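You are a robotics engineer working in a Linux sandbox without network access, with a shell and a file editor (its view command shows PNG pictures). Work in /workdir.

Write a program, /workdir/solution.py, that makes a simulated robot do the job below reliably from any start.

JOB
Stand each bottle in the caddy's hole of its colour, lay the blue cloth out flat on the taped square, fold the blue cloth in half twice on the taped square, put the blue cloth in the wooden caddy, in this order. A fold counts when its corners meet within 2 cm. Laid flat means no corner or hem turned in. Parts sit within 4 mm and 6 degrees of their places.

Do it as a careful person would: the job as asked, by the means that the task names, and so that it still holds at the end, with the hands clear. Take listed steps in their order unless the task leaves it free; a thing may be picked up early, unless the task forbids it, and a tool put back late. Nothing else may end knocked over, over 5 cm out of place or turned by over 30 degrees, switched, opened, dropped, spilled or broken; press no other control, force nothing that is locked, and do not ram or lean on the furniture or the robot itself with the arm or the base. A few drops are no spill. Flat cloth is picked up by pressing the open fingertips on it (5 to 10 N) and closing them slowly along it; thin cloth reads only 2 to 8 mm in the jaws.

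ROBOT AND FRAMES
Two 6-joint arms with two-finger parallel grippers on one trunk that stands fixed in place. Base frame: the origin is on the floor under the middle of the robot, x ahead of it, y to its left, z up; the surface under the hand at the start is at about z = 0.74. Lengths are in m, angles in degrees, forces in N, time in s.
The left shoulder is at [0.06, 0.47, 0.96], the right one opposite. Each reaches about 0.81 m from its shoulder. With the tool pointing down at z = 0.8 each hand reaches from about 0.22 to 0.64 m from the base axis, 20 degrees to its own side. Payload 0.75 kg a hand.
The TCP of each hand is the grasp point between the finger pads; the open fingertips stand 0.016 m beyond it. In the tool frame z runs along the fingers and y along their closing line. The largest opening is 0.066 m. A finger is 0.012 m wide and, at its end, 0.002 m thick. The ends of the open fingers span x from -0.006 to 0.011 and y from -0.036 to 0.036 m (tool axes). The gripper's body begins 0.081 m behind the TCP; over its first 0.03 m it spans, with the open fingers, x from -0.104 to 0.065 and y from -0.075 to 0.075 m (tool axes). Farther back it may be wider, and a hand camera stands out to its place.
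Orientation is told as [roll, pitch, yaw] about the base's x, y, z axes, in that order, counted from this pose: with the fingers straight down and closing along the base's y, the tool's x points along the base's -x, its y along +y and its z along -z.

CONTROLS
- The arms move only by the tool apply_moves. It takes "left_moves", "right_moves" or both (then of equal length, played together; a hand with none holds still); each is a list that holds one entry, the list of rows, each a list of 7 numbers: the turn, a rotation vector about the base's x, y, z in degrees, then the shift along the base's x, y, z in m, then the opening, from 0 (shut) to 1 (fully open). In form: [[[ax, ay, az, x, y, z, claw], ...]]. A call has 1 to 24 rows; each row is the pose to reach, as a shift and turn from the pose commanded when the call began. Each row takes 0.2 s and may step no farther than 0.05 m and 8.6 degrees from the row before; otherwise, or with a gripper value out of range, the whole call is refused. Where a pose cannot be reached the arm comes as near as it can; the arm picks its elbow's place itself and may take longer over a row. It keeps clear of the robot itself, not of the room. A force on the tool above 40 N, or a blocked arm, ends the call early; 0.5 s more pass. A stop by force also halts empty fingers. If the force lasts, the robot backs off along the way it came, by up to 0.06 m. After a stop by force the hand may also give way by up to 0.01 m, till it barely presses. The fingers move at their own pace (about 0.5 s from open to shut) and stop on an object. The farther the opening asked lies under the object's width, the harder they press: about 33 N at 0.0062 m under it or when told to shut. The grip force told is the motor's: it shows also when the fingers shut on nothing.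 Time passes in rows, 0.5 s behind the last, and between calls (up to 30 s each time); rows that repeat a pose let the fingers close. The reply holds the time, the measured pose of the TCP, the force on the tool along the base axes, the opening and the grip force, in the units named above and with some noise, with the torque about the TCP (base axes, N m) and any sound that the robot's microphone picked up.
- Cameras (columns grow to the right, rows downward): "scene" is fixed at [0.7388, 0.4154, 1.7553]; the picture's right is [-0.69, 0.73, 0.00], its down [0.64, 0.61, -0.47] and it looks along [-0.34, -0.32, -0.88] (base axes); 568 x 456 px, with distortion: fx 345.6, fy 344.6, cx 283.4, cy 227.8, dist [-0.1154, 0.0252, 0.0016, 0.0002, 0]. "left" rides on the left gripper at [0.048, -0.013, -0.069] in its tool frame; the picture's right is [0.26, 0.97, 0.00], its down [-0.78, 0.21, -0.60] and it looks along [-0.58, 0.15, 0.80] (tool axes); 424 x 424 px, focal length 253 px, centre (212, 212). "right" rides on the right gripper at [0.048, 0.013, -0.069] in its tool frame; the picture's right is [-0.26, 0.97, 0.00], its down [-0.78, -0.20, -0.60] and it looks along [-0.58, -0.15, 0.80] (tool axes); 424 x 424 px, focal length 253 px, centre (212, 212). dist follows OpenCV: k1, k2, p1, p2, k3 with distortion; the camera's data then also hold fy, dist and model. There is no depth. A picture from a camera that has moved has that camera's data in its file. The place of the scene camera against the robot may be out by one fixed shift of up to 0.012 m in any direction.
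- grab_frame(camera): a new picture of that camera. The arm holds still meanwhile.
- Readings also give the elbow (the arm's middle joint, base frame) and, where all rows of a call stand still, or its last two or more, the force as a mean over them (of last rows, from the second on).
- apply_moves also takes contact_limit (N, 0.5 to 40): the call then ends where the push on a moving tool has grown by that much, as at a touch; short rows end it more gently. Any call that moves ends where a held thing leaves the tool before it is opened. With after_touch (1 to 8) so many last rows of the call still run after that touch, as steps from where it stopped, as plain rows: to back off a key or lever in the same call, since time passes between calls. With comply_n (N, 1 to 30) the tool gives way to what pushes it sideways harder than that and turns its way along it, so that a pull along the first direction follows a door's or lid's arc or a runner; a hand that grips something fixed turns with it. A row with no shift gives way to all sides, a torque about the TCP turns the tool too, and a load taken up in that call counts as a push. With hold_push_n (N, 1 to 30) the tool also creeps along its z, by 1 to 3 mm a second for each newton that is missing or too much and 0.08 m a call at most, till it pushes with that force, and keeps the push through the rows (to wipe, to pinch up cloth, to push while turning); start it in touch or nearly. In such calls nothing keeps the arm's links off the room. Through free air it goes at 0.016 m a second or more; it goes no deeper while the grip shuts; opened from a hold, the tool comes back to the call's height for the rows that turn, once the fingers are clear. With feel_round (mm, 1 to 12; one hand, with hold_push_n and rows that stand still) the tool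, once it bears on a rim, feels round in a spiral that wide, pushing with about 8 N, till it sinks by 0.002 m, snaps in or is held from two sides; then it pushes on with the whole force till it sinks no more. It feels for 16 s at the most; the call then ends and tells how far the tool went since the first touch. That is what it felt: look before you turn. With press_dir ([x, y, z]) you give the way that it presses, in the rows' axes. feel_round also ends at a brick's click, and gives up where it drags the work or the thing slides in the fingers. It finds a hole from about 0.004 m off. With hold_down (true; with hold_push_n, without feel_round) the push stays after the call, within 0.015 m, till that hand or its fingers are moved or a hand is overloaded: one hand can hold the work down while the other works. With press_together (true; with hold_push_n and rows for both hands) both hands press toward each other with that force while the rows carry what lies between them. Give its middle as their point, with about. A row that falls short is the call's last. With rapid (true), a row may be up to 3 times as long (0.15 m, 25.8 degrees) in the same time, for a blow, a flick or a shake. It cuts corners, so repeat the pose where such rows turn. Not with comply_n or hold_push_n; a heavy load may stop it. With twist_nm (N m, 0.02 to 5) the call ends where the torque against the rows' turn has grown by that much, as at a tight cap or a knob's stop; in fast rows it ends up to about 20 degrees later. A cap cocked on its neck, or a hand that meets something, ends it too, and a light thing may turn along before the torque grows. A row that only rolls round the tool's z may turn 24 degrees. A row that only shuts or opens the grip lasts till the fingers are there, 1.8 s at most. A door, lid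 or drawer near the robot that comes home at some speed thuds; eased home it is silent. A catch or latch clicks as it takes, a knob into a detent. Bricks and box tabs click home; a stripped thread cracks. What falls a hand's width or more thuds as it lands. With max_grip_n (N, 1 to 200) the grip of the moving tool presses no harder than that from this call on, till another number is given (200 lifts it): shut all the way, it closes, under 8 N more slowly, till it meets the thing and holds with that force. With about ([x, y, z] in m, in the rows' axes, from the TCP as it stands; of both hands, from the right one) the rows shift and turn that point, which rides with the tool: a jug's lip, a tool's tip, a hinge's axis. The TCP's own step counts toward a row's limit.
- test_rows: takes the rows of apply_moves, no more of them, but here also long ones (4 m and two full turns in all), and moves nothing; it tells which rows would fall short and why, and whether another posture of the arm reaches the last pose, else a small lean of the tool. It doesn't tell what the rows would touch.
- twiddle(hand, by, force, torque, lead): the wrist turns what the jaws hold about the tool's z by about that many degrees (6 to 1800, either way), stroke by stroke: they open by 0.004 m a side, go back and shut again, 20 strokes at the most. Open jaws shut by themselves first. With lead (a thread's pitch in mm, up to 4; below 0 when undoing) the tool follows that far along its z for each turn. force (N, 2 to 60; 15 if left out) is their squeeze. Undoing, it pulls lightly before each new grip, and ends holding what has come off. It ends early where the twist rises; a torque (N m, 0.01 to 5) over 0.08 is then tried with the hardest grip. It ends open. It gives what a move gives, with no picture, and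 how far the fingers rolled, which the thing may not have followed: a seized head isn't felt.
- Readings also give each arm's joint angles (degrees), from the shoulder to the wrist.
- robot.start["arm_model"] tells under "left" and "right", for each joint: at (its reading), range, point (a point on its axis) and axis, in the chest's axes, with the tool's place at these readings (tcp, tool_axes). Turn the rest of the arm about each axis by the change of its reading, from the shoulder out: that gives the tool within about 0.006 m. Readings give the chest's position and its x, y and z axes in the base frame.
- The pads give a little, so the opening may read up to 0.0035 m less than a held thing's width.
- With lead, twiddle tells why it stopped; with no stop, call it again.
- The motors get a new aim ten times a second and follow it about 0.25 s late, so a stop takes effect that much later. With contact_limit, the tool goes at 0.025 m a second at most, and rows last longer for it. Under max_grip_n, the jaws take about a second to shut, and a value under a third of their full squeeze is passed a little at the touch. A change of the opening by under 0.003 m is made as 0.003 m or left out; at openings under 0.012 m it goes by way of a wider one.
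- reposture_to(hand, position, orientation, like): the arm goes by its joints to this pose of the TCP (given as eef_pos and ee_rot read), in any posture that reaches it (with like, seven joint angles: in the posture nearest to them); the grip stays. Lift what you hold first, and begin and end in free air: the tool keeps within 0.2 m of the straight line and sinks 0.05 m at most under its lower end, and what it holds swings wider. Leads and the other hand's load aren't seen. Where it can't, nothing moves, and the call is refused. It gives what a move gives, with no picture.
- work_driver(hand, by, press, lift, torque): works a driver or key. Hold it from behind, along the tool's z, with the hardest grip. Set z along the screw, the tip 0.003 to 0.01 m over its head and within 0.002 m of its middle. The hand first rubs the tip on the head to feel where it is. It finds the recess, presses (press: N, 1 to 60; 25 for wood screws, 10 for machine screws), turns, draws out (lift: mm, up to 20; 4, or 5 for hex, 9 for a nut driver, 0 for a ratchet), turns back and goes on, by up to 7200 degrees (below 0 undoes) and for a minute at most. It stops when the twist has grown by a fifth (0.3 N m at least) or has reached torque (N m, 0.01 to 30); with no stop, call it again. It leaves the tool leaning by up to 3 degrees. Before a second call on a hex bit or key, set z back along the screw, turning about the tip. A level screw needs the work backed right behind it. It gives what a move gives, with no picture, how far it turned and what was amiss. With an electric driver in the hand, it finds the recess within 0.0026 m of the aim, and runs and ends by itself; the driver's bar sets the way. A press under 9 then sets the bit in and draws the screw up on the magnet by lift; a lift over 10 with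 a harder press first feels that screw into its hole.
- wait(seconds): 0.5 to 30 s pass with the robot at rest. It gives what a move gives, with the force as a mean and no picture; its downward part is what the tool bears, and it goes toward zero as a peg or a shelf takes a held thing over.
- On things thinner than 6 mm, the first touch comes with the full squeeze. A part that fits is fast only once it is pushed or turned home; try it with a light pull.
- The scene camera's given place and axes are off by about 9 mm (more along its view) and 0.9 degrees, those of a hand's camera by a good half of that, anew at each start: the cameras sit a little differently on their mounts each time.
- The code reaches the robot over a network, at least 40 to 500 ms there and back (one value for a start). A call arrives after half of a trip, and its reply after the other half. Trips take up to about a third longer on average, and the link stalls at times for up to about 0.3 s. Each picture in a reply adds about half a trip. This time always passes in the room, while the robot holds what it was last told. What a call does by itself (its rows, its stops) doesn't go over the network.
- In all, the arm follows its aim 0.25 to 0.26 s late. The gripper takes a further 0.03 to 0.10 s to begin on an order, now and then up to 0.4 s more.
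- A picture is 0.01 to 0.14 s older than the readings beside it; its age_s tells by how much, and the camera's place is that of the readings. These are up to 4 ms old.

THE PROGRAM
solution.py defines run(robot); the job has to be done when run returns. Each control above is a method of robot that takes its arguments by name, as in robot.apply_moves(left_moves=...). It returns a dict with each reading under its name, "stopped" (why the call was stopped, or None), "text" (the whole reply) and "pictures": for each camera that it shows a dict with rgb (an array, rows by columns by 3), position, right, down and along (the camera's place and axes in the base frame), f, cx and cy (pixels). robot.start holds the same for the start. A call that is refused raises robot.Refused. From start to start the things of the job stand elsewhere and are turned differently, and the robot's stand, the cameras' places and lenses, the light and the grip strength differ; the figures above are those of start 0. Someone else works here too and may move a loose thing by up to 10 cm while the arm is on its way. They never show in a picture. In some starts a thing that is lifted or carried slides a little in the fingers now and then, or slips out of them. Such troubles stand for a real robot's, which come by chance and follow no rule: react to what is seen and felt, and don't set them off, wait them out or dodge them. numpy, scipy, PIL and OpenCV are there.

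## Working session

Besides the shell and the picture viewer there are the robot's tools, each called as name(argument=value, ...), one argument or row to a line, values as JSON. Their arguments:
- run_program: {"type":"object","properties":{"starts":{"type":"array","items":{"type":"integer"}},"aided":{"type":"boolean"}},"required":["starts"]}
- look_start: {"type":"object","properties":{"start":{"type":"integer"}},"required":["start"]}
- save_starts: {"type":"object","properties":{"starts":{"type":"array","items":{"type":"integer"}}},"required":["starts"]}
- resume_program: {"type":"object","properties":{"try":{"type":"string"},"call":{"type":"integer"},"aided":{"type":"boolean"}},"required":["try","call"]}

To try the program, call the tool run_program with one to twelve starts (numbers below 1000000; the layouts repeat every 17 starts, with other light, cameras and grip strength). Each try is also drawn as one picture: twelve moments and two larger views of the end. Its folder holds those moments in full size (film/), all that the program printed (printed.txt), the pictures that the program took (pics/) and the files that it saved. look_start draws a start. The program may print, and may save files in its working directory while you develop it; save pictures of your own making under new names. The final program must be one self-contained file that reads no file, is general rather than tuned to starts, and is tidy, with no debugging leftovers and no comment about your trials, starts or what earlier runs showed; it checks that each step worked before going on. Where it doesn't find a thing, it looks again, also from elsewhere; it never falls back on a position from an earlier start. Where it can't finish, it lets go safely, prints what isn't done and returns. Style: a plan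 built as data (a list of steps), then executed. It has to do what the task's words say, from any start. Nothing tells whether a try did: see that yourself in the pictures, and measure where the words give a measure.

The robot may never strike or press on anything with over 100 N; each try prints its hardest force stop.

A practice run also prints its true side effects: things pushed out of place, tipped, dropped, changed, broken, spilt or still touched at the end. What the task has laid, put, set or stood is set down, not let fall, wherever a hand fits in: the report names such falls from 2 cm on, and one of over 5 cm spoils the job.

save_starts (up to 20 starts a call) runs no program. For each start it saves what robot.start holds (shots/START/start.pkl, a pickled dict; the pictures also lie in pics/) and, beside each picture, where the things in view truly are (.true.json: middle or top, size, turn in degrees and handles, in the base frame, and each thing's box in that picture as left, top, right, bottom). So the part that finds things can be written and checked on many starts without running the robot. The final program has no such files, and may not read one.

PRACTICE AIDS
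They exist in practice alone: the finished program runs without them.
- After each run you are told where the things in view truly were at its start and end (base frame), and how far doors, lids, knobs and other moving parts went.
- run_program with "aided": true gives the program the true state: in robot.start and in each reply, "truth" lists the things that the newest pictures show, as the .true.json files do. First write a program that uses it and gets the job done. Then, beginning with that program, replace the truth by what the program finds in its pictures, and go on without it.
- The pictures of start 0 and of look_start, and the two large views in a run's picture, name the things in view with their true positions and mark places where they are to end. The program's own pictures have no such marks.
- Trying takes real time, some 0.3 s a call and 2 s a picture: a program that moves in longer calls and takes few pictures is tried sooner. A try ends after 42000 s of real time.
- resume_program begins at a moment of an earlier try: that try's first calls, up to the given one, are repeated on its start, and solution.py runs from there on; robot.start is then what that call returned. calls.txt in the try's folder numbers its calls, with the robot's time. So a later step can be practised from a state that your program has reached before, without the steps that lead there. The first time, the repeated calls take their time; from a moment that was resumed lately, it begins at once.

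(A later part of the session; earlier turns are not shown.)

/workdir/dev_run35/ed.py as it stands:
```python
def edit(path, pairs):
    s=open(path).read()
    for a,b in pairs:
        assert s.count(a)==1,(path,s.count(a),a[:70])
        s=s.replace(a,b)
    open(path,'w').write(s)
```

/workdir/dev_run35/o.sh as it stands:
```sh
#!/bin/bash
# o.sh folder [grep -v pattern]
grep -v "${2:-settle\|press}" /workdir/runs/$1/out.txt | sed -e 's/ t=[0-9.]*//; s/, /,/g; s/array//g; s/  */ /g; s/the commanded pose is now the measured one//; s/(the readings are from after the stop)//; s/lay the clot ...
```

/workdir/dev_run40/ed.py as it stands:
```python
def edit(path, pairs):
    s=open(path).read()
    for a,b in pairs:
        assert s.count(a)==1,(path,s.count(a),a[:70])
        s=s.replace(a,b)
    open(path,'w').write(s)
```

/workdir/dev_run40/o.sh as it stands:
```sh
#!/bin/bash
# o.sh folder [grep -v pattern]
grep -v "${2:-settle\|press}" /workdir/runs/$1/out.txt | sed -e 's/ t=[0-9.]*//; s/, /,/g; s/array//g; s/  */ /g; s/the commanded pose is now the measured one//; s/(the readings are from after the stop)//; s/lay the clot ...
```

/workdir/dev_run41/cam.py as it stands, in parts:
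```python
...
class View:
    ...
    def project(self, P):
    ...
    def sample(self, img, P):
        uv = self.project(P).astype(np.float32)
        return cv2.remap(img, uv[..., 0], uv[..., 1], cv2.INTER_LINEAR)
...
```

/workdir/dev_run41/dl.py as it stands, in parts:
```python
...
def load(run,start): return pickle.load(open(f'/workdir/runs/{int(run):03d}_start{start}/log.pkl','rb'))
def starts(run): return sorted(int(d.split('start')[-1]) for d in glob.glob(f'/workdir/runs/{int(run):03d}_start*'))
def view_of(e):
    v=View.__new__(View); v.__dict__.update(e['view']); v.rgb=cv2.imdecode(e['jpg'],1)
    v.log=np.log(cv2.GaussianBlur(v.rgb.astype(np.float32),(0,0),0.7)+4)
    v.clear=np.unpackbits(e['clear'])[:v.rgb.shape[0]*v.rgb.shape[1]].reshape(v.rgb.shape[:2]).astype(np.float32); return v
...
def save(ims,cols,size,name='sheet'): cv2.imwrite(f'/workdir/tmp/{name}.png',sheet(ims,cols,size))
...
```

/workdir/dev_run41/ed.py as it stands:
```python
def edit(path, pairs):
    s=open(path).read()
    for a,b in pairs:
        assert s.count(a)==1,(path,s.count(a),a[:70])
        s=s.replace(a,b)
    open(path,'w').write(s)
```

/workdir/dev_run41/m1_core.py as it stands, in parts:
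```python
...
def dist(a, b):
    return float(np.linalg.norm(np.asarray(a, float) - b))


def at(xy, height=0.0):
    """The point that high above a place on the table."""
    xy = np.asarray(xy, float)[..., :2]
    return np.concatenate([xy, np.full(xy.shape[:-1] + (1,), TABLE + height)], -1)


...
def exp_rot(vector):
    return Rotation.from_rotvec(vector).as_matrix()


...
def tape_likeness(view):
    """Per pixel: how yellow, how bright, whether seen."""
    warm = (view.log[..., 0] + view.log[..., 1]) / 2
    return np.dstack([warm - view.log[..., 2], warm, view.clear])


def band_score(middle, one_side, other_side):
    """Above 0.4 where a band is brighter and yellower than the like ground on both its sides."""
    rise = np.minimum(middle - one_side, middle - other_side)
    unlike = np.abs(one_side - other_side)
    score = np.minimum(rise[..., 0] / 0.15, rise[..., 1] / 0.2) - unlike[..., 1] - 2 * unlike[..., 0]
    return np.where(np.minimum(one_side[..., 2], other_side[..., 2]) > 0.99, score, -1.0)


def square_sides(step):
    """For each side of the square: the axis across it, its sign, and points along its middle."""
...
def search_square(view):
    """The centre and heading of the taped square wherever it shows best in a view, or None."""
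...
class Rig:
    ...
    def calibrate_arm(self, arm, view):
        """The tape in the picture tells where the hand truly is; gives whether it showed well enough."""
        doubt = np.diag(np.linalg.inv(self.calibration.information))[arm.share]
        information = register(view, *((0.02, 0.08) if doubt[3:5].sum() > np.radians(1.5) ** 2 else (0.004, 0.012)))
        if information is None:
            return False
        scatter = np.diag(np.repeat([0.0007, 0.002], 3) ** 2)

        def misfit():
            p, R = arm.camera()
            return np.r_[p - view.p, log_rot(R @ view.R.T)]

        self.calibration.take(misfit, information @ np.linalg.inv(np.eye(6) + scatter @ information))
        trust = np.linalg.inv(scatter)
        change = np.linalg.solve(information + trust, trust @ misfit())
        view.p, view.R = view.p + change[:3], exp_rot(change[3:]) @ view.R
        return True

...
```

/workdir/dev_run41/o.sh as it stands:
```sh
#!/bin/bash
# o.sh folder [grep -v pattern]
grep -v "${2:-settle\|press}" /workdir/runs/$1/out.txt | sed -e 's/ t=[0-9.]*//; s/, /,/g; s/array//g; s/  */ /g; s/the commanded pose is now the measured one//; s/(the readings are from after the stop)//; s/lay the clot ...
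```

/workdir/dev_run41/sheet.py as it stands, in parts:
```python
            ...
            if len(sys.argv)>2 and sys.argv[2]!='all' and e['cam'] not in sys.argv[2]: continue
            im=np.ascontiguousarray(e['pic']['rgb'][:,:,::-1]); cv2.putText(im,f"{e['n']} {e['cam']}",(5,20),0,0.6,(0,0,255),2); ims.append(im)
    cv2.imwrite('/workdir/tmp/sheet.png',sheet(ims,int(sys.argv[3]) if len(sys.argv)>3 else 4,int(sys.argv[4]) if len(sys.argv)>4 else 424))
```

View /workdir/tmp/sheet.png

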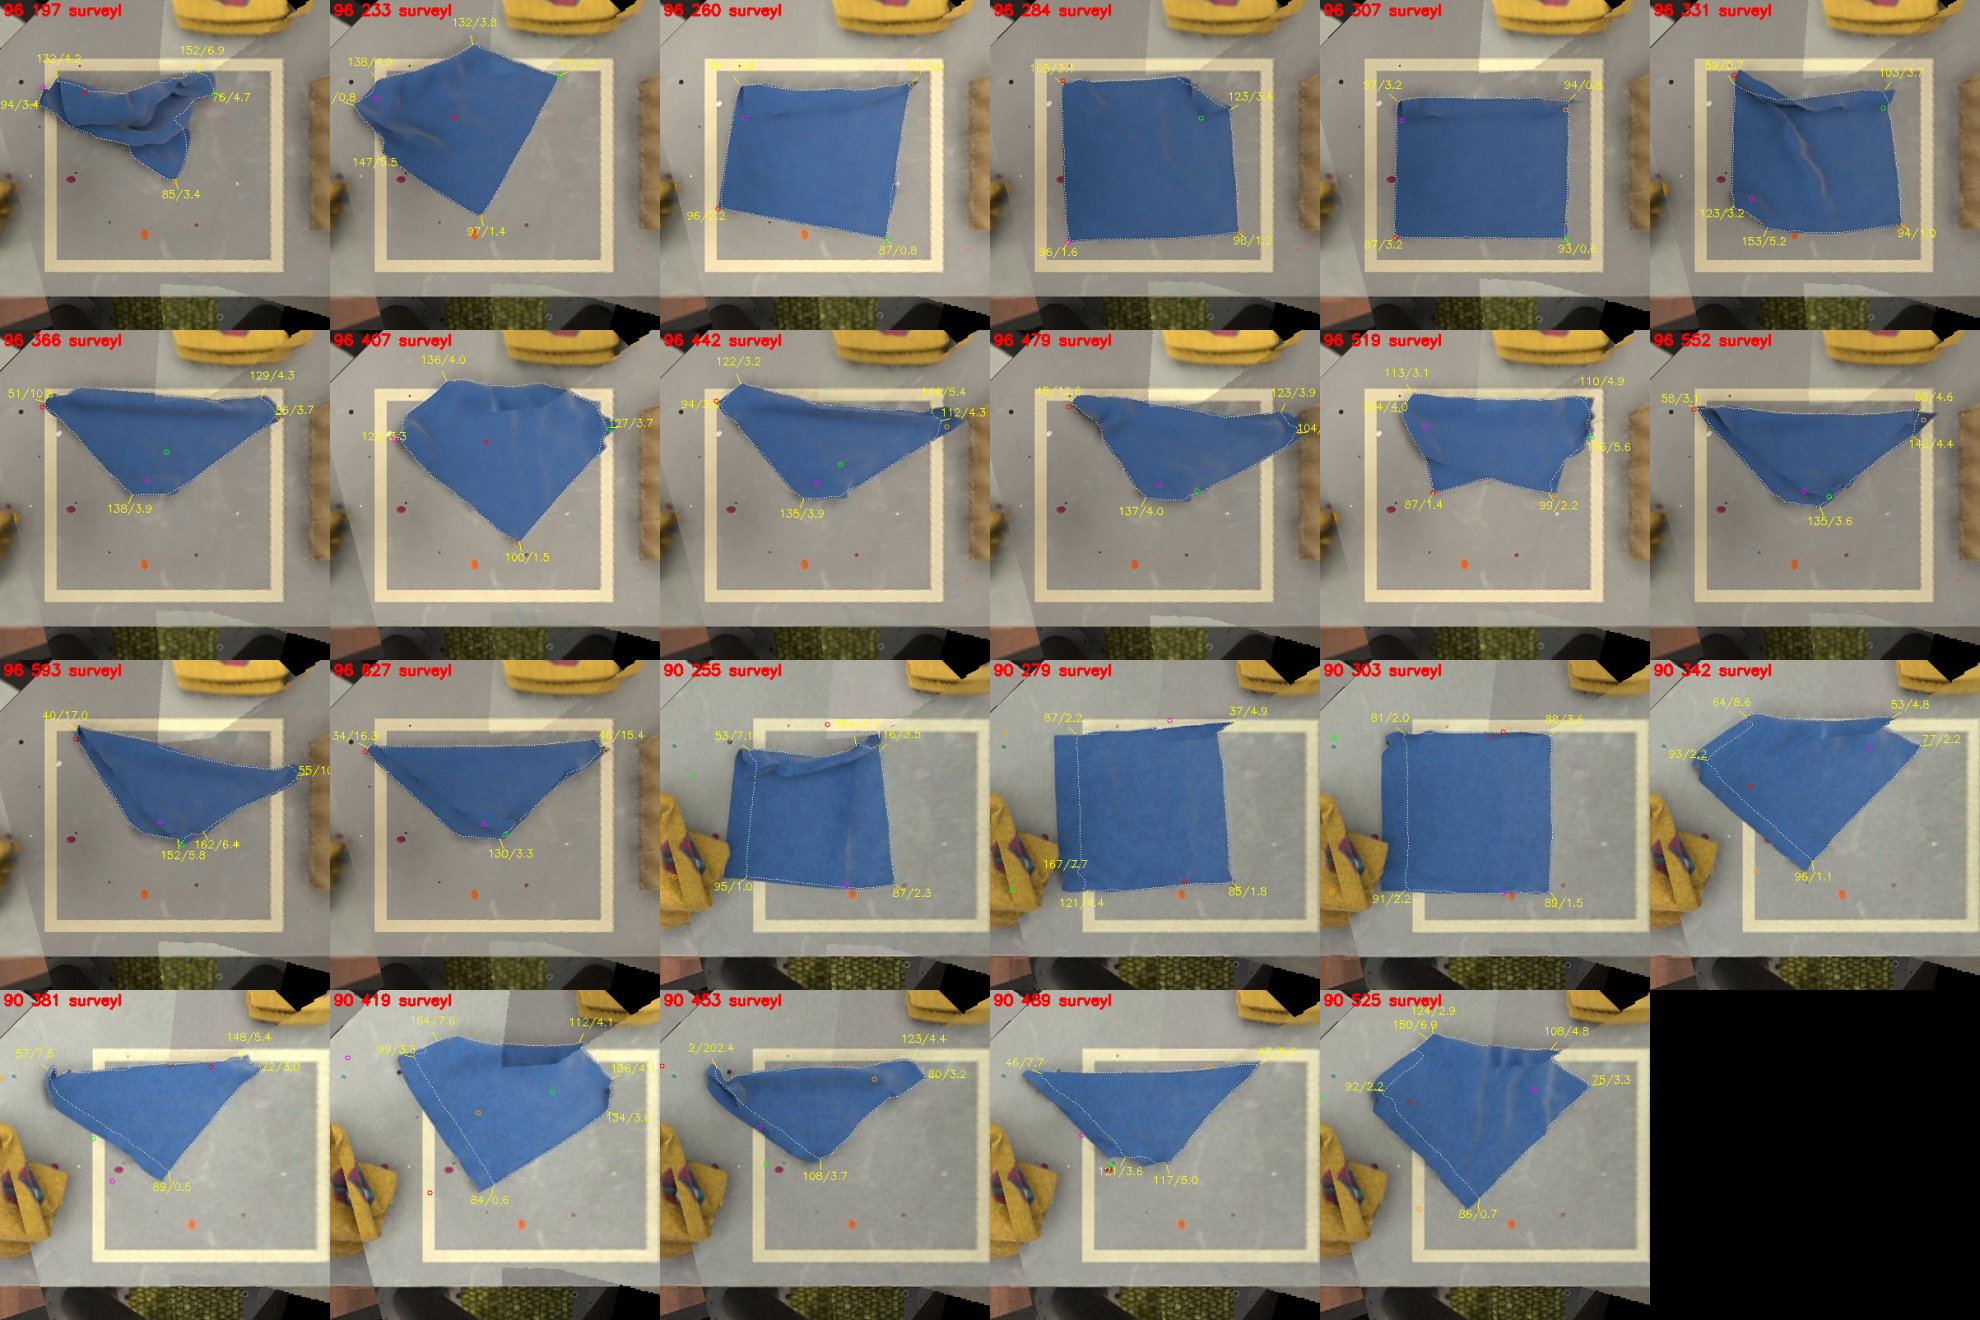

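```bash
cd /workdir/dev; sed -n '222,356p' m1_core.py; ./o.sh 041_start90 | head -12 | cut -c1-260; grep -h calibrated /workdir/runs/041_start*/out.txt /workdir/runs/035_start*/out.txt | sed 's/np.True_/T/g' | cut -c1-100
```

```text
        edges = spots + edge_offsets(across, offsets)[0][..., None] * outward[:, None]
        lines = [fit_line(edge) for edge in edges]
        corners += [crossing(lines[0], lines[1]), crossing(lines[1], lines[2])]
    return np.array(corners)


def tape_likeness(view):
    """Per pixel: how yellow, how bright, whether seen."""
    warm = (view.log[..., 0] + view.log[..., 1]) / 2
    return np.dstack([warm - view.log[..., 2], warm, view.clear])


def band_score(middle, one_side, other_side):
    """Above 0.4 where a band is brighter and yellower than the like ground on both its sides."""
    rise = np.minimum(middle - one_side, middle - other_side)
    unlike = np.abs(one_side - other_side)
    score = np.minimum(rise[..., 0] / 0.15, rise[..., 1] / 0.2) - unlike[..., 1] - 2 * unlike[..., 0]
    return np.where(np.minimum(one_side[..., 2], other_side[..., 2]) > 0.99, score, -1.0)


def square_sides(step):
    """For each side of the square: the axis across it, its sign, and points along its middle."""
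    for axis in (0, 1):
        for sign in (-1, 1):
            run = np.arange(0.025 - SQUARE_HALF[1 - axis], SQUARE_HALF[1 - axis] - 0.024, step)
            points = np.zeros((len(run), 2))
            points[:, axis], points[:, 1 - axis] = sign * SQUARE_HALF[axis], run
            yield axis, sign, points


def search_square(view):
    """The centre and heading of the taped square wherever it shows best in a view, or None."""
    cell = 0.004
    xs, ys = np.arange(0.0, 1.0, cell), np.arange(-0.6, 0.6, cell)
    plan = cv2.blur(view.sample(tape_likeness(view), at(np.stack(np.meshgrid(xs, ys, indexing="ij"), -1))), (2, 2))
    bands = [band_score(plan, np.roll(plan, 5, a), np.roll(plan, -5, a)) > 0.4 for a in (0, 1)]
    bands = [cv2.GaussianBlur(b.astype(np.float32), (0, 0), 2) for b in bands]
    best = (0.35, None)
    for yaw in np.arange(-24, 25, 2.0):
        votes = 0
        for axis, _, points in square_sides(0.02):
            shifts = np.round(points @ [along(yaw), along(yaw + 90)] / cell).astype(int)
            votes = votes + np.sqrt(np.mean([np.roll(bands[axis], -s, (0, 1)) for s in shifts], 0)) / 4
        i, j = np.unravel_index(votes.argmax(), votes.shape)
        if votes[i, j] > best[0]:
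            best = (votes[i, j], (np.array([xs[i], ys[j]]), yaw))
    return best[1]


def tape_edges(view, features, reach):
    """Rows (u, v, axis, coordinate): pixels on the tape's edges and where they belong."""
    offsets = np.arange(-reach - TAPE, reach + TAPE, 0.001)
    width, flank = 20, 16
    rows = []
    for axis, sign, points in square_sides(0.008):
        across = np.eye(2)[axis]
        strips = view.sample(features, at(points[:, None] + offsets[:, None] * across))
        ground = uniform_filter1d(strips, 6, axis=1)
        score = band_score(uniform_filter1d(strips, 12, axis=1), np.roll(ground, flank, 1), np.roll(ground, -flank, 1))
        score[:, :width] = score[:, -width:] = -1
        for i in np.flatnonzero(score.max(1) > 0.4):
            for edge in (-1, 1):
                span = score[i].argmax() + edge * np.arange(flank, 2, -1)
                offset = edge_offsets(strips[i, span, :2].sum(1), offsets[span])[0]
                pixel = view.project(at(points[i] + offset * across))
                rows.append([*pixel, axis, sign * SQUARE_HALF[axis] + edge * TAPE / 2])
    return np.array(rows).reshape(-1, 4)


def register(view, shift_doubt, turn_doubt):
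    """Corrects the view's camera pose by the tape; gives the fit's information matrix, or None."""
    p, R = view.p, view.R
    features = tape_likeness(view)
    doubt = np.repeat([shift_doubt, turn_doubt], 3)
    change = np.zeros(6)
    stages = ((0.05, 0.008), (0.025, 0.003), (0.008, 0.001))

    def misfit(x, rows, scale):
        view.p, view.R = p + x[:3], exp_rot(x[3:]) @ R
        errors = view.hit(rows[:, :2])[np.arange(len(rows)), rows[:, 2].astype(int)] - rows[:, 3]
        return np.r_[errors, x / doubt * scale]

    for reach, scale in stages[0 if turn_doubt > 0.03 else 1:]:
        rows = tape_edges(view, features, reach)
        if len(rows) < 30:
            view.p, view.R = p, R
            return None
        fit = least_squares(misfit, change, loss="cauchy", f_scale=scale, args=(rows, scale))
        change = fit.x
        good = np.abs(misfit(change, rows, scale)[:-6]) < 0.002
    if good.mean() < 0.8:
        view.p, view.R = p, R
        return None
    slopes = fit.jac[:-6][good] / 0.0015
    return slopes.T @ slopes


# ---------------------------------------------------------------- arms

class Calibration:
    """What the pictures tell of the robot's stand and of each arm's errors.

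    Positions in this program are told from the middle of the taped square, x away from the robot.
    """

    # Joint offsets (6), a shift of the whole arm (3), shift (3) and turn (3) of the camera on its mount.
    ARM_DOUBT = np.r_[np.radians([1.2, 0.6, 0.8, 3.0, 2.5, 2.5]), 0.005, 0.005, 0.003, [0.004] * 3, [0.006] * 3]

    def __init__(self):
        doubt = np.r_[self.ARM_DOUBT, self.ARM_DOUBT, 0.04, 0.04, 0.07]
        self.errors, self.evidence, self.information = np.zeros(33), np.zeros(33), np.diag(doubt ** -2.0)
        self.rough_stand = np.zeros(3)

    def stand(self):
        """The place and axes of the robot's base."""
        x, y, yaw = self.rough_stand + self.errors[30:]
        return np.array([x, y, 0.0]), exp_rot(yaw * UP)

    def state(self):
        return self.errors, self.evidence, self.information

    def take(self, misfit, weight):
        """Takes in a measurement whose misfit depends on the errors."""
        evidence, information = self.evidence, self.information
        for _ in range(3):
            errors, base = self.errors, misfit()
            slopes = []
            for step in np.eye(33) * 1e-5:
                self.errors = errors + step
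                slopes.append((misfit() - base) / 1e-5)
            slopes = np.array(slopes)
            self.information = information + slopes @ weight @ slopes.T
            self.evidence = evidence + slopes @ weight @ (errors @ slopes - base)
            self.errors = np.linalg.solve(self.information, self.evidence)

[12] calibrated [(3,np.True_),(3,np.True_)] [-0.4193 -0.0946 0. ]
[13] DONE find the taped square
[17] rated [(0.78,'violet',[-0.094,-0.596]),(0.67,'teal',[-0.152,-0.464]),(0.65,'black',[-0.161,-0.399]),(0.42,'violet',[0.123,0.199]),(0.42,'teal',[0.172,0.179]),(0.28,'white',[0.209,-0.245])]
[17] BOTTLES caddy [-0.0667 -0.4362] 0.0 btvw true [-0.0675 -0.35 0.756 ] stood {} loose {'violet': ([-0.1,-86.4],0.0,0),'teal': ([0.0,-86.4],0.0,0),'black': ([0.4,-82.9],0.0,0)}
[19] rated [(0.42,'violet',[0.123,0.199]),(0.42,'teal',[0.172,0.179]),(0.38,'teal',[0.185,0.077]),(0.37,'teal',[0.193,0.097]),(0.19,'white',[0.208,-0.237])]
[19] rated [(0.58,'white',[0.231,-0.243]),(0.42,'violet',[0.123,0.199]),(0.42,'teal',[0.172,0.179])]
[19] BOTTLES caddy [-0.0667 -0.4362] 0.0 btvw true [-0.0675 -0.35 0.756 ] stood {} loose {'violet': ([-0.1,-86.4],0.0,0),'teal': ([0.0,-86.4],0.0,0),'black': ([0.4,-82.9],0.0,0)}
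[21] rated [(0.43,'white',[0.076,-0.182]),(0.43,'white',[0.076,-0.092]),(0.42,'violet',[0.123,0.199])]
[21] rated [(0.45,'white',[0.222,-0.188]),(0.34,'violet',[0.207,-0.224])]
[21] BOTTLES caddy [-0.0667 -0.4362] 0.0 btvw true [-0.0675 -0.35 0.756 ] stood {} loose {'violet': ([-0.1,-86.4],0.0,0),'teal': ([0.0,-86.4],0.0,0),'black': ([0.4,-82.9],0.0,0)}
[23] rated [(0.42,'violet',[0.123,0.199])]
[23] rated [(0.47,'white',[0.229,-0.183]),(0.37,'violet',[0.208,-0.222])]
[12 t=11.3] calibrated [(3, T), (3, T)] [-0.4286 -0.0055  0.    ]
[12 t=9.6] calibrated [(3, T), (3, T)] [-0.4391  0.0015  0.    ]
[12 t=11.2] calibrated [(3, T), (3, T)] [-0.4193 -0.0946  0.    ]
[12 t=11.4] calibrated [(3, T), (3, T)] [-0.4311  0.0038  0.    ]
[12 t=13.2] calibrated [(3, T), (3, T)] [-0.4324  0.0023  0.    ]
[12 t=14.4] calibrated [(3, T), (3, T)] [-0.4353 -0.0004  0.    ]
[12 t=10.5] calibrated [(3, T), (3, T)] [-0.4318 -0.0027  0.    ]
[12 t=10.6] calibrated [(3, T), (3, T)] [-0.432   0.0024  0.    ]
[12 t=10.6] calibrated [(3, T), (3, T)] [-0.4854  0.0011  0.    ]
[12 t=9.3] calibrated [(3, T), (3, T)] [-0.4335  0.0054  0.    ]
[12 t=11.3] calibrated [(3, T), (3, T)] [-0.4304  0.003   0.    ]
[12 t=11.7] calibrated [(3, T), (3, T)] [-0.426  -0.0005  0.    ]
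[12 t=12.2] calibrated [(3, T), (3, T)] [-0.4346 -0.001   0.    ]
[12 t=9.7] calibrated [(3, T), (3, T)] [-0.4325 -0.0032  0.    ]
[12 t=9.7] calibrated [(3, T), (3, T)] [-0.4314  0.0027  0.    ]
[12 t=10.0] calibrated [(3, T), (3, T)] [-0.4847 -0.      0.    ]
[12 t=9.5] calibrated [(3, T), (3, T)] [-0.4336  0.0056  0.    ]
[12 t=12.6] calibrated [(3, T), (3, T)] [-0.4315 -0.0001  0.    ]
[12 t=10.8] calibrated [(3, T), (3, T)] [-0.4256  0.0012  0.    ]
[12 t=11.0] calibrated [(3, T), (3, T)] [-0.4265  0.0035  0.    ]
[12 t=12.1] calibrated [(3, T), (3, T)] [-0.4357  0.0017  0.    ]
[12 t=10.4] calibrated [(3, T), (3, T)] [-0.4295  0.0034  0.    ]
[12 t=10.4] calibrated [(3, T), (3, T)] [-0.4281  0.0049  0.    ]
[12 t=10.6] calibrated [(3, T), (3, T)] [-0.4314 -0.0013  0.    ]
```

```bash
cd /workdir/dev; cat > t94.py <<'E'
from dl import *
L=load(sys.argv[1],sys.argv[2]); ims=[]
for e in L[:int(sys.argv[3])]:
    v=view_of(e); im=np.ascontiguousarray(v.rgb[...,::-1])
    for sx in np.linspace(-1,1,15):
        for p in ((sx*0.17,0.19),(sx*0.17,-0.19),(0.17,sx*0.19),(-0.17,sx*0.19)):
            cv2.circle(im,tuple(int(x) for x in np.clip(v.project(at(np.array(p))),-999,999)),1,(0,0,255),-1)
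    cv2.putText(im,f"{e['n']} {e['cam']}",(4,22),0,0.7,(0,0,255),2); ims.append(im)
save(ims,5,390)
E
python3 t94.py 041 90 10
```

```text
(no output)
```

View /workdir/tmp/sheet.png

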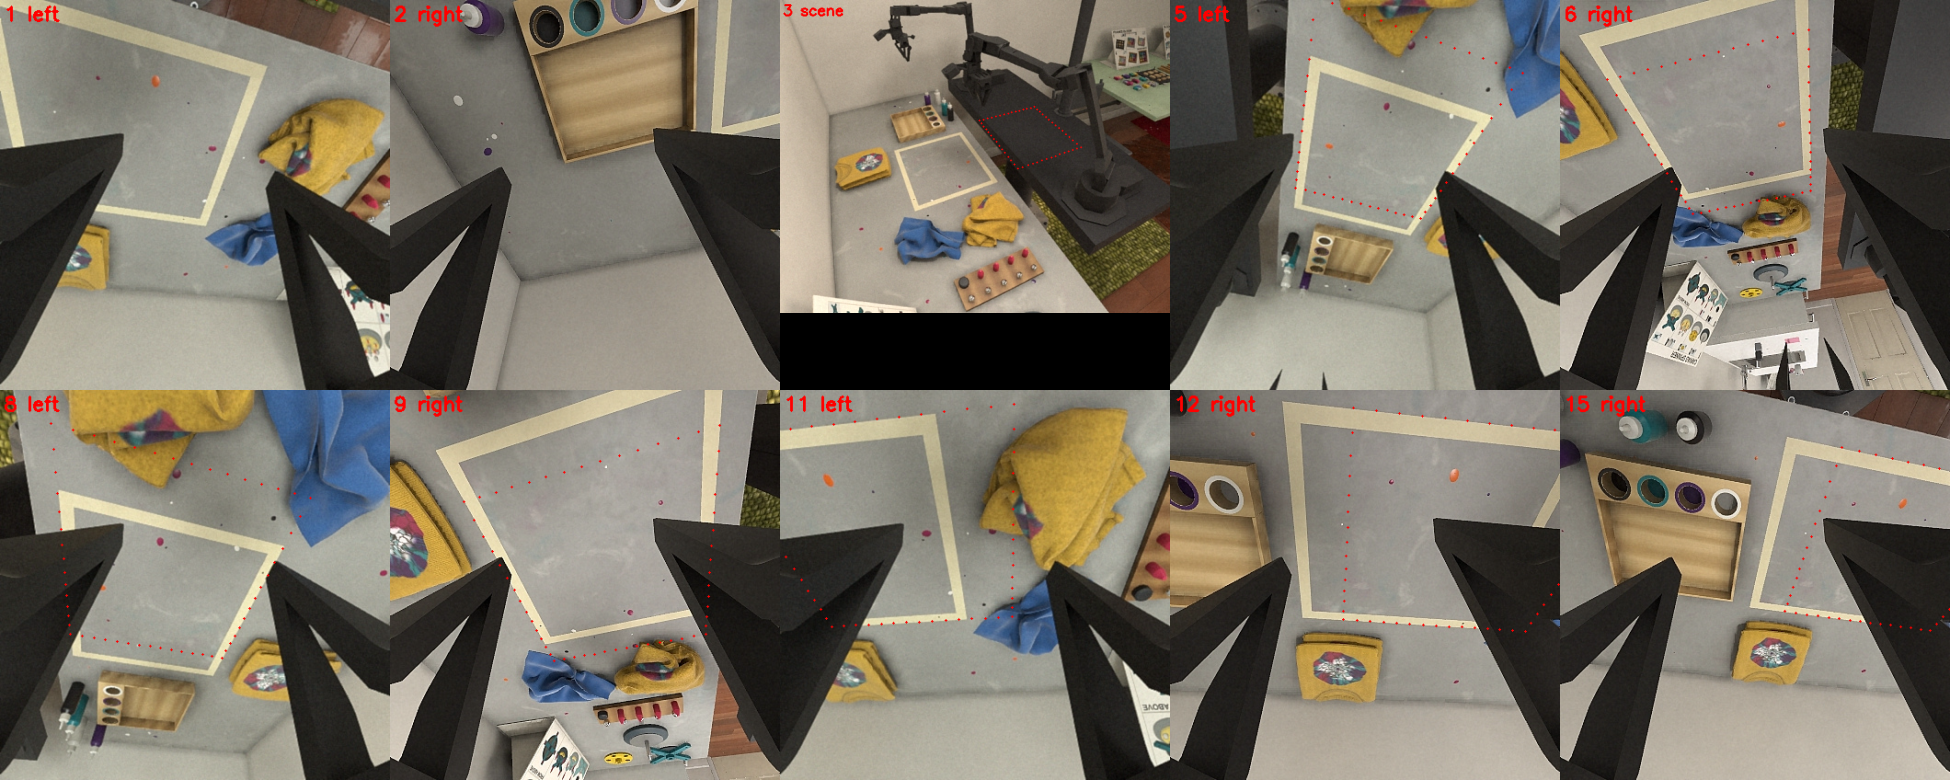

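```bash
cd /workdir/dev; cat > t95.py <<'E'
from dl import *
def first_views():
    f='/workdir/tmp/first.pkl'
    if not os.path.exists(f):
        out={}
        for r in (8,26,28,32,33,34,35,41):
            for s in starts(r):
                try: L=load(r,s)
                except Exception: continue
                es=[e for e in L[:3]]
                if len(es)==3 and es[2]['cam']=='scene' and 'clear' in es[2]: out[s]=L[:9]
        pickle.dump(out,open(f,'wb'))
    return pickle.load(open(f,'rb'))
if __name__=='__main__':
    F=first_views(); print(len(F))
    for s,L in F.items():
        e=L[2]; v=view_of(e); o=L[-1]['origin'][:2]; fe=tape_likeness(v); row=[]
        for axis,sign,pts in square_sides(0.01):
            a=np.eye(2)[axis]; best=None
            for d in np.arange(-0.03,0.03,0.002):
                m,x,y=(v.sample(fe,at(pts+o+(d+k)*a)) for k in (0,0.02,-0.02)); sc=band_score(m,x,y); r=np.median(np.minimum(m-x,m-y),0)
                if best is None or np.median(sc)>best[0]: best=(np.median(sc),r[0],r[1])
            row.append(best)
        row=np.array(row); got=search_square(v)
        if row[:,0].min()<0.6 or got is None or dist(got[0],o)>0.025: print(s,np.round(row.T,2).tolist(),got and np.round(got[0]-o,3))
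E
python3 t95.py
```

```text
96
14 [[0.8700000047683716, 1.0, 0.5699999928474426, 0.9800000190734863], [0.12999999523162842, 0.1599999964237213, 0.09000000357627869, 0.15000000596046448], [0.36000001430511475, 0.33000001311302185, 0.36000001430511475, 0.3499999940395355]] [0.012 0.008]
16 [[0.9200000166893005, 0.9300000071525574, 0.5400000214576721, 0.9300000071525574], [0.14000000059604645, 0.15000000596046448, 0.09000000357627869, 0.14000000059604645], [0.36000001430511475, 0.3199999928474426, 0.33000001311302185, 0.3499999940395355]] [0.004 0.024]
17 [[-0.30000001192092896, 0.8399999737739563, 0.17000000178813934, 0.8799999952316284], [0.03999999910593033, 0.12999999523162842, 0.07999999821186066, 0.14000000059604645], [0.019999999552965164, 0.33000001311302185, 0.25, 0.3499999940395355]] [-0.008 -0.008]
18 [[0.8299999833106995, 0.3499999940395355, 0.8100000023841858, 0.11999999731779099], [0.12999999523162842, 0.05000000074505806, 0.12999999523162842, 0.019999999552965164], [0.2800000011920929, 0.1599999964237213, 0.25, 0.18000000715255737]] [-0.02  -0.012]
20 [[-0.10999999940395355, 0.9300000071525574, -0.6299999952316284, 1.0199999809265137], [0.0, 0.14000000059604645, -0.009999999776482582, 0.1599999964237213], [-0.009999999776482582, 0.3400000035762787, -0.05999999865889549, 0.3499999940395355]] [ 0.02  -0.004]
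21 [[0.9200000166893005, 1.0099999904632568, 0.5699999928474426, 0.9700000286102295], [0.14000000059604645, 0.1599999964237213, 0.10000000149011612, 0.15000000596046448], [0.3700000047683716, 0.33000001311302185, 0.3799999952316284, 0.36000001430511475]] [0.    0.016]
22 [[-0.14000000059604645, 0.9399999976158142, 0.5199999809265137, 0.5799999833106995], [-0.009999999776482582, 0.15000000596046448, 0.09000000357627869, 0.10000000149011612], [-0.009999999776482582, 0.3199999928474426, 0.3199999928474426, 0.30000001192092896]] [-0.032 -0.008]
23 [[0.9800000190734863, 0.8700000047683716, 0.49000000953674316, 0.7200000286102295], [0.15000000596046448, 0.14000000059604645, 0.07999999821186066, 0.10999999940395355], [0.3700000047683716, 0.33000001311302185, 0.3499999940395355, 0.3499999940395355]] [0. 0.]
24 [[0.75, 0.9399999976158142, 0.47999998927116394, 0.8799999952316284], [0.11999999731779099, 0.15000000596046448, 0.07999999821186066, 0.14000000059604645], [0.3499999940395355, 0.3199999928474426, 0.3400000035762787, 0.3400000035762787]] [-0.012 -0.012]
27 [[0.7900000214576721, 0.949999988079071, 0.49000000953674316, 0.9100000262260437], [0.12999999523162842, 0.15000000596046448, 0.07999999821186066, 0.14000000059604645], [0.3700000047683716, 0.33000001311302185, 0.36000001430511475, 0.3400000035762787]] [-0.016 -0.012]
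29 [[0.8500000238418579, 0.7400000095367432, 0.5699999928474426, 0.6499999761581421], [0.12999999523162842, 0.11999999731779099, 0.10000000149011612, 0.10000000149011612], [0.33000001311302185, 0.30000001192092896, 0.3400000035762787, 0.30000001192092896]] [-0.008  0.016]
31 [[0.9300000071525574, 0.9599999785423279, 0.5, 0.8899999856948853], [0.15000000596046448, 0.15000000596046448, 0.09000000357627869, 0.14000000059604645], [0.36000001430511475, 0.33000001311302185, 0.3400000035762787, 0.36000001430511475]] [-0.008 -0.02 ]
33 [[0.9200000166893005, 1.0099999904632568, 0.7699999809265137, 0.9700000286102295], [0.14000000059604645, 0.1599999964237213, 0.12999999523162842, 0.15000000596046448], [0.3499999940395355, 0.3199999928474426, 0.3499999940395355, 0.3199999928474426]] [0.028 0.012]
36 [[-0.46000000834465027, 0.949999988079071, -0.05000000074505806, 0.9900000095367432], [-0.0, 0.15000000596046448, 0.09000000357627869, 0.15000000596046448], [-0.009999999776482582, 0.33000001311302185, 0.1599999964237213, 0.3499999940395355]] [0.004 0.02 ]
37 [[0.9200000166893005, 0.8700000047683716, 0.6000000238418579, 0.7599999904632568], [0.14000000059604645, 0.14000000059604645, 0.09000000357627869, 0.11999999731779099], [0.3499999940395355, 0.30000001192092896, 0.3499999940395355, 0.3199999928474426]] [ 0.004 -0.008]
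38 [[0.8100000023841858, 0.9200000166893005, 0.5799999833106995, 0.8799999952316284], [0.12999999523162842, 0.14000000059604645, 0.09000000357627869, 0.12999999523162842], [0.3499999940395355, 0.3100000023841858, 0.33000001311302185, 0.33000001311302185]] [ 0.012 -0.008]
41 [[0.12999999523162842, 0.9399999976158142, -0.7599999904632568, 0.9599999785423279], [0.11999999731779099, 0.15000000596046448, 0.0, 0.15000000596046448], [0.30000001192092896, 0.3199999928474426, -0.09000000357627869, 0.33000001311302185]] [-0.012  0.016]
42 [[-0.009999999776482582, 0.8600000143051147, -0.33000001311302185, 0.9700000286102295], [0.07000000029802322, 0.12999999523162842, -0.009999999776482582, 0.15000000596046448], [0.05999999865889549, 0.33000001311302185, -0.009999999776482582, 0.3499999940395355]] [0.    0.008]
43 [[0.8799999952316284, 0.6800000071525574, 0.9599999785423279, 0.8700000047683716], [0.14000000059604645, 0.10999999940395355, 0.15000000596046448, 0.12999999523162842], [0.3400000035762787, 0.3100000023841858, 0.3400000035762787, 0.3400000035762787]] [0.016 0.02 ]
46 [[0.8799999952316284, 0.9700000286102295, 0.6200000047683716, 0.9399999976158142], [0.14000000059604645, 0.15000000596046448, 0.10000000149011612, 0.15000000596046448], [0.3499999940395355, 0.3199999928474426, 0.3499999940395355, 0.3400000035762787]] [0.012 0.024]
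1 [[0.8899999856948853, 0.9700000286102295, 0.5600000023841858, 0.8899999856948853], [0.14000000059604645, 0.15000000596046448, 0.09000000357627869, 0.14000000059604645], [0.3499999940395355, 0.3199999928474426, 0.3400000035762787, 0.3400000035762787]] [ 0.012 -0.004]
2 [[0.9200000166893005, 1.0, 0.47999998927116394, 0.9300000071525574], [0.15000000596046448, 0.15000000596046448, 0.07999999821186066, 0.14000000059604645], [0.36000001430511475, 0.33000001311302185, 0.36000001430511475, 0.3499999940395355]] [0.016 0.02 ]
3 [[1.0299999713897705, 1.0099999904632568, 0.550000011920929, 0.9800000190734863], [0.1599999964237213, 0.1599999964237213, 0.09000000357627869, 0.15000000596046448], [0.3799999952316284, 0.3400000035762787, 0.3700000047683716, 0.36000001430511475]] [ 0.    -0.024]
7 [[0.14000000059604645, 0.6100000143051147, 0.8700000047683716, 0.8399999737739563], [0.15000000596046448, 0.10000000149011612, 0.14000000059604645, 0.12999999523162842], [0.3499999940395355, 0.3100000023841858, 0.3499999940395355, 0.3400000035762787]] [0.008 0.004]
8 [[0.9200000166893005, 1.0099999904632568, 0.6000000238418579, 0.949999988079071], [0.14000000059604645, 0.1599999964237213, 0.10000000149011612, 0.15000000596046448], [0.36000001430511475, 0.33000001311302185, 0.3199999928474426, 0.3400000035762787]] [0.004 0.004]
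10 [[0.9300000071525574, 0.8899999856948853, 0.3199999928474426, 0.8999999761581421], [0.15000000596046448, 0.14000000059604645, 0.10000000149011612, 0.14000000059604645], [0.3700000047683716, 0.33000001311302185, 0.33000001311302185, 0.3499999940395355]] [ 0.    -0.008]
52 [[0.9900000095367432, 0.9599999785423279, 0.5899999737739563, 0.8799999952316284], [0.15000000596046448, 0.15000000596046448, 0.10000000149011612, 0.14000000059604645], [0.3499999940395355, 0.3100000023841858, 0.33000001311302185, 0.33000001311302185]] [0.008 0.008]
53 [[0.9100000262260437, 0.9700000286102295, -0.1599999964237213, 1.0], [0.14000000059604645, 0.15000000596046448, -0.0, 0.15000000596046448], [0.36000001430511475, 0.3199999928474426, -0.019999999552965164, 0.3199999928474426]] [-0.008 -0.032]
55 [[0.8899999856948853, 1.0299999713897705, 0.41999998688697815, 0.9900000095367432], [0.14000000059604645, 0.1599999964237213, 0.07999999821186066, 0.15000000596046448], [0.36000001430511475, 0.33000001311302185, 0.3499999940395355, 0.3499999940395355]] [ 0.008 -0.02 ]
57 [[0.8999999761581421, 0.9800000190734863, 0.4399999976158142, 0.8999999761581421], [0.14000000059604645, 0.15000000596046448, 0.07999999821186066, 0.14000000059604645], [0.3499999940395355, 0.33000001311302185, 0.33000001311302185, 0.3499999940395355]] [-0.008  0.032]
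58 [[0.9900000095367432, 1.0099999904632568, 0.5400000214576721, 0.9900000095367432], [0.15000000596046448, 0.1599999964237213, 0.09000000357627869, 0.15000000596046448], [0.3499999940395355, 0.33000001311302185, 0.3400000035762787, 0.3499999940395355]] [-0.004  0.012]
60 [[0.9100000262260437, 0.9900000095367432, 0.5099999904632568, 0.9300000071525574], [0.15000000596046448, 0.15000000596046448, 0.09000000357627869, 0.14000000059604645], [0.3499999940395355, 0.33000001311302185, 0.33000001311302185, 0.3499999940395355]] [ 0.004 -0.008]
61 [[0.8799999952316284, 0.9599999785423279, 0.47999998927116394, 0.8999999761581421], [0.14000000059604645, 0.15000000596046448, 0.07999999821186066, 0.14000000059604645], [0.3499999940395355, 0.3199999928474426, 0.33000001311302185, 0.3400000035762787]] [ 0.016 -0.004]
62 [[0.9300000071525574, 1.0499999523162842, -0.10999999940395355, 0.9599999785423279], [0.15000000596046448, 0.1599999964237213, -0.009999999776482582, 0.15000000596046448], [0.36000001430511475, 0.33000001311302185, -0.009999999776482582, 0.3499999940395355]] [-0.022 -0.032]
63 [[0.9300000071525574, 0.9599999785423279, 0.03999999910593033, 0.9100000262260437], [0.15000000596046448, 0.15000000596046448, 0.03999999910593033, 0.14000000059604645], [0.3400000035762787, 0.3199999928474426, 0.23000000417232513, 0.33000001311302185]] [0.008 0.032]
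64 [[0.9200000166893005, 0.9700000286102295, 0.5899999737739563, 0.949999988079071], [0.1599999964237213, 0.15000000596046448, 0.10000000149011612, 0.15000000596046448], [0.33000001311302185, 0.3400000035762787, 0.3799999952316284, 0.36000001430511475]] [-0.012  0.016]
67 [[0.8399999737739563, 0.38999998569488525, 0.05000000074505806, 0.8199999928474426], [0.14000000059604645, 0.07999999821186066, 0.05000000074505806, 0.12999999523162842], [0.33000001311302185, 0.27000001072883606, 0.25, 0.33000001311302185]] [ 0.032 -0.028]
68 [[0.9800000190734863, 0.8700000047683716, 0.5600000023841858, 1.0], [0.15000000596046448, 0.14000000059604645, 0.10000000149011612, 0.15000000596046448], [0.3499999940395355, 0.3199999928474426, 0.33000001311302185, 0.3499999940395355]] [-0.028  0.02 ]
70 [[0.9900000095367432, 1.0, -0.14000000059604645, -0.20999999344348907], [0.1599999964237213, 0.1599999964237213, -0.0, -0.019999999552965164], [0.3499999940395355, 0.3199999928474426, -0.019999999552965164, -0.019999999552965164]] [ 0.016 -0.048]
71 [[0.949999988079071, 0.8600000143051147, 0.7200000286102295, 0.8399999737739563], [0.15000000596046448, 0.14000000059604645, 0.11999999731779099, 0.12999999523162842], [0.3400000035762787, 0.3100000023841858, 0.36000001430511475, 0.3199999928474426]] [-0.012  0.024]
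72 [[0.800000011920929, 0.9800000190734863, 0.7699999809265137, 0.9900000095367432], [0.12999999523162842, 0.15000000596046448, 0.11999999731779099, 0.15000000596046448], [0.3499999940395355, 0.3199999928474426, 0.3700000047683716, 0.3400000035762787]] [-0.028  0.008]
74 [[0.3199999928474426, 0.9200000166893005, -0.3499999940395355, 0.9599999785423279], [0.10000000149011612, 0.15000000596046448, -0.009999999776482582, 0.15000000596046448], [0.2800000011920929, 0.30000001192092896, -0.029999999329447746, 0.3199999928474426]] [ 0.    -0.016]
76 [[1.0299999713897705, 0.9300000071525574, 0.3499999940395355, 0.8299999833106995], [0.1599999964237213, 0.15000000596046448, 0.07000000029802322, 0.12999999523162842], [0.3400000035762787, 0.3100000023841858, 0.2800000011920929, 0.33000001311302185]] [-0.02  -0.024]
78 [[0.8700000047683716, 0.9900000095367432, -0.12999999523162842, 0.949999988079071], [0.14000000059604645, 0.15000000596046448, -0.009999999776482582, 0.15000000596046448], [0.3499999940395355, 0.3199999928474426, -0.019999999552965164, 0.3199999928474426]] [-0.016 -0.032]
81 [[0.8799999952316284, 0.9200000166893005, -0.20999999344348907, 0.7799999713897705], [0.14000000059604645, 0.15000000596046448, -0.009999999776482582, 0.12999999523162842], [0.3799999952316284, 0.33000001311302185, -0.029999999329447746, 0.3499999940395355]] [ 0.004 -0.024]
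82 [[0.9599999785423279, 0.9700000286102295, 0.44999998807907104, 0.9700000286102295], [0.15000000596046448, 0.15000000596046448, 0.07999999821186066, 0.15000000596046448], [0.3400000035762787, 0.3199999928474426, 0.33000001311302185, 0.3400000035762787]] [0.004 0.028]
83 [[-0.20999999344348907, 0.8799999952316284, -0.44999998807907104, 0.7200000286102295], [0.009999999776482582, 0.14000000059604645, -0.009999999776482582, 0.11999999731779099], [-0.019999999552965164, 0.3400000035762787, -0.03999999910593033, 0.3400000035762787]] [ 0.024 -0.032]
84 [[-0.10000000149011612, -0.09000000357627869, 0.9700000286102295, 0.6600000262260437], [-0.0, 0.0, 0.1599999964237213, 0.10999999940395355], [-0.009999999776482582, -0.009999999776482582, 0.3400000035762787, 0.3499999940395355]] [0.056 0.028]
85 [[0.949999988079071, 1.0099999904632568, 0.5, 0.8600000143051147], [0.15000000596046448, 0.1599999964237213, 0.09000000357627869, 0.12999999523162842], [0.36000001430511475, 0.3199999928474426, 0.3199999928474426, 0.3499999940395355]] [ 0.016 -0.012]
86 [[0.8199999928474426, 0.9800000190734863, 1.0299999713897705, 0.8700000047683716], [0.12999999523162842, 0.1599999964237213, 0.1599999964237213, 0.14000000059604645], [0.3100000023841858, 0.25999999046325684, 0.27000001072883606, 0.3100000023841858]] [0.024 0.008]
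87 [[0.8899999856948853, 0.9399999976158142, 0.5699999928474426, 0.9200000166893005], [0.14000000059604645, 0.15000000596046448, 0.10000000149011612, 0.14000000059604645], [0.3499999940395355, 0.3199999928474426, 0.3499999940395355, 0.3400000035762787]] [0.008 0.   ]
88 [[0.8500000238418579, 0.49000000953674316, 0.5699999928474426, 0.2800000011920929], [0.12999999523162842, 0.07999999821186066, 0.09000000357627869, 0.05000000074505806], [0.3400000035762787, 0.23999999463558197, 0.3400000035762787, 0.2199999988079071]] [-0.008  0.008]
90 [[0.7599999904632568, 0.8999999761581421, -1.2599999904632568, 0.7599999904632568], [0.11999999731779099, 0.14000000059604645, -0.03999999910593033, 0.11999999731779099], [0.33000001311302185, 0.3199999928474426, -0.07999999821186066, 0.3400000035762787]] [0.02 0.04]
91 [[0.9599999785423279, 1.0299999713897705, -0.5600000023841858, 1.0099999904632568], [0.1599999964237213, 0.1599999964237213, -0.019999999552965164, 0.1599999964237213], [0.33000001311302185, 0.3199999928474426, -0.019999999552965164, 0.33000001311302185]] [ 0.    -0.004]
93 [[-0.33000001311302185, 0.8299999833106995, -0.15000000596046448, 0.8299999833106995], [0.0, 0.12999999523162842, 0.05000000074505806, 0.12999999523162842], [0.009999999776482582, 0.3100000023841858, 0.05999999865889549, 0.33000001311302185]] [-0.008  0.008]
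95 [[0.8299999833106995, 0.9800000190734863, 0.5099999904632568, 0.8999999761581421], [0.12999999523162842, 0.15000000596046448, 0.07999999821186066, 0.14000000059604645], [0.3499999940395355, 0.3199999928474426, 0.3499999940395355, 0.3400000035762787]] [-0.016 -0.02 ]
```

```bash
cd /workdir/dev; python3 - <<'E'
from ed import edit
edit('m1_core.py',[
("xs, ys = np.arange(0.0, 1.0, cell), np.arange(-0.6, 0.6, cell)","xs, ys = np.arange(-0.36, 0.9, cell), np.arange(-0.5, 0.5, cell)"),
('''def register(view, shift_doubt, turn_doubt):
    """Corrects the view's camera pose by the tape; gives the fit's information matrix, or None."""
    p, R = view.p, view.R
    features = tape_likeness(view)
    doubt = np.repeat([shift_doubt, turn_doubt], 3)
    change = np.zeros(6)
    stages = ((0.05, 0.008), (0.025, 0.003), (0.008, 0.001))
''','''def register(view, shift_doubt, turn_doubt, centre=(0.0, 0.0)):
    """Corrects the view's camera pose by the tape that shows around centre; gives the fit's information matrix, or None."""
    p, R = view.p, view.R
    features = tape_likeness(view)
    doubt, rough = np.repeat([shift_doubt, turn_doubt], 3), turn_doubt > 0.03
    change = -np.r_[centre, np.zeros(4)]
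    view.p = p + change[:3]
    stages = ((0.05, 0.008), (0.025, 0.003), (0.008, 0.001))
'''),
("stages[0 if turn_doubt > 0.03 else 1:]","stages[0 if rough else 1:]"),
("""    if good.mean() < 0.8:
""","""    sides = np.bincount((2 * rows[good, 2] + (rows[good, 3] > 0)).astype(int))
    if good.mean() < 0.8 or (rough and (sides > 10).sum() < 3):
"""),
("""        information = register(view, *((0.02, 0.08) if doubt[3:5].sum() > np.radians(1.5) ** 2 else (0.004, 0.012)))
""","""        if doubt[3:5].sum() < np.radians(1.5) ** 2:
            information = register(view, 0.004, 0.012)
        else:
            found = search_square(view)
            information = register(view, 0.02, 0.08, found[0]) if found else None
"""),
])
E
cat > t96.py <<'E'
from t95 import *
import time
F=first_views(); rng=np.random.default_rng(0); bad=[]; n=0; t=time.time(); errs=[]
for s,L in list(F.items())[::2]+[(90,F[90])]:
    for e in L[3:5]:
        v=view_of(e); p,R=v.p,v.R
        if s!=90: v.p=p+np.r_[rng.normal(0,0.04,2),rng.normal(0,0.005)]; v.R=exp_rot(np.radians(rng.normal(0,3,3)))@R
        f=search_square(v); i=register(v,0.02,0.08,f[0]) if f else None; n+=1
        if s==90: print(90,np.round(v.p-p,3),i is not None)
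        elif i is None or dist(v.p,p)>0.005: bad.append((s,e['cam'],i is None,round(dist(v.p,p),3),f is None))
        else: errs.append(dist(v.p,p))
print(n,bad,np.round(np.percentile(errs,[50,95]),4),round((time.time()-t)/n,2))
off=[]
for s,L in F.items():
    f=search_square(view_of(L[2])); off.append(dist(f[0],L[-1]['origin'][:2]) if f else 9)
print(np.round(np.sort(off)[-6:],3))
E
python3 t96.py
```

```text
90 [0.001 0.075 0.001] True
90 [0.005 0.066 0.001] True
90 [0.001 0.075 0.001] True
90 [0.005 0.066 0.001] True
98 [(78, 'left', False, 0.008, False), (88, 'right', True, 0.013, True), (98, 'left', True, 0.023, True)] [0.0002 0.0005] 0.25
[0.039 0.04  0.043 0.045 0.051 0.063]
```

```bash
cd /workdir/dev; python3 - <<'E'
from ed import edit
edit('m1_core.py',[("""            found = search_square(view)
            information = register(view, 0.02, 0.08, found[0]) if found else None
""","""            centre, _ = search_square(view) or ((0.0, 0.0), 0)
            information = register(view, 0.02, 0.08, centre)
""")])
E
sed -n '/def overreach/,/def read/p' m1_core.py | head -32
cat > t97.py <<'E'
import re,glob,ast,sys,numpy as np
rows=[]
for r in sys.argv[1:]:
  for f in sorted(glob.glob(f'/workdir/runs/{int(r):03d}_start*/out.txt')):
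    s=int(re.findall(r'start(\d+)',f)[0]); cur=None; area=None
    for l in open(f):
        m=re.match(r'\[(\d+) t=([\d.]+)\] +(.*)',l)
        if not m: continue
        x=m[3]
        if x.startswith('SPREAD'): cur=dict(s=s,n=int(m[1]),a0=area,holds=[],ops=[])
        elif cur and x.startswith('hold'): cur['holds'].append(ast.literal_eval(x.split('corners at ')[1])); cur['ops'].append(float(x.split()[3]))
        elif cur and x.startswith('set'): cur['tilt']=ast.literal_eval(x.split('tilt ')[1])
        elif cur and x.startswith('MISHAP'): cur['mis']=x[-22:]
        elif x.startswith('SURVEY'):
            area=float(x.split('area ')[1].split()[0])
            if cur:
                try: cur['box']=ast.literal_eval(x.split('area ')[1].split(' ',1)[1])
                except Exception: cur['box']=None
                cur['a1']=area; rows.append(cur); cur=None
for c in rows:
    if c['a1']<0.94 and c['holds'] and c['holds'][0]: print(c['s'],c['n'],c['a0'],'->',c['a1'],'op',c['ops'],'near',[min(h) for h in c['holds']],[int(np.argmin(h)) for h in c['holds']],'tilt',[int(t[0]) for t in c.get('tilt',[])],c['box'] and (c['box'][0],c['box'][2]),c.get('mis',''))
print(len(rows),'good',sum(c['a1']>=0.94 for c in rows),'tilts',np.percentile([t[0] for c in rows if c['a1']>=0.94 for t in c.get('tilt',[])],[5,50,95]))
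print([ (c['s'],c['a1'],c.get('tilt')) for c in rows if c['s']%17==11 and c['a1']>=0.94])
E
python3 t97.py 35 41 | grep -v "^90 " | cut -c1-170
```

```text
    def overreach(self, p, R):
        return dist(p + R @ self.wrist, self.shoulder) - SPAN

    def eased(self, p, R):
        """The axes R, tilted outward just as far as the arm's length needs."""
        across = np.r_[along(self.facing(p) - 90), 0]

        def excess(angle):
            return self.overreach(p, exp_rot(across * angle) @ R)

        if excess(0.0) <= 0:
            return R
        return exp_rot(across * (brentq(excess, 0.0, 1.0, xtol=1e-4) if excess(1.0) < 0 else 1.0)) @ R

    def facing(self, p):
        return heading(np.asarray(p)[:2] - self.shoulder[:2])

    def yaw_of(self, p, R):
        """The hand's heading, counted so that it never passes the wrist's end."""
        return self.facing(p) + wrap(swing_and_yaw(R)[1] - self.facing(p))

    def reaches(self, p, R):
        """Whether the pose is reached clear of the joints' ends and of the stretched postures."""
        if self.overreach(p, R) > -0.004:
            return False
        q, miss = self.solve(p, R)
        margin = np.array([5, 4, 4, 5, 4, 10])
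        return miss < 0.001 and q[4] > 12 and (q > self.limits[0] + margin).all() and (q < self.limits[1] - margin).all()

    def read(self, reply):Traceback (most recent call last):
  File "/workdir/dev/t97.py", line 12, in <module>
    elif cur and x.startswith('set'): cur['tilt']=ast.literal_eval(x.split('tilt ')[1])
                                                                   ~~~~~~~~~~~~~~~~^^^
IndexError: list index out of range
```

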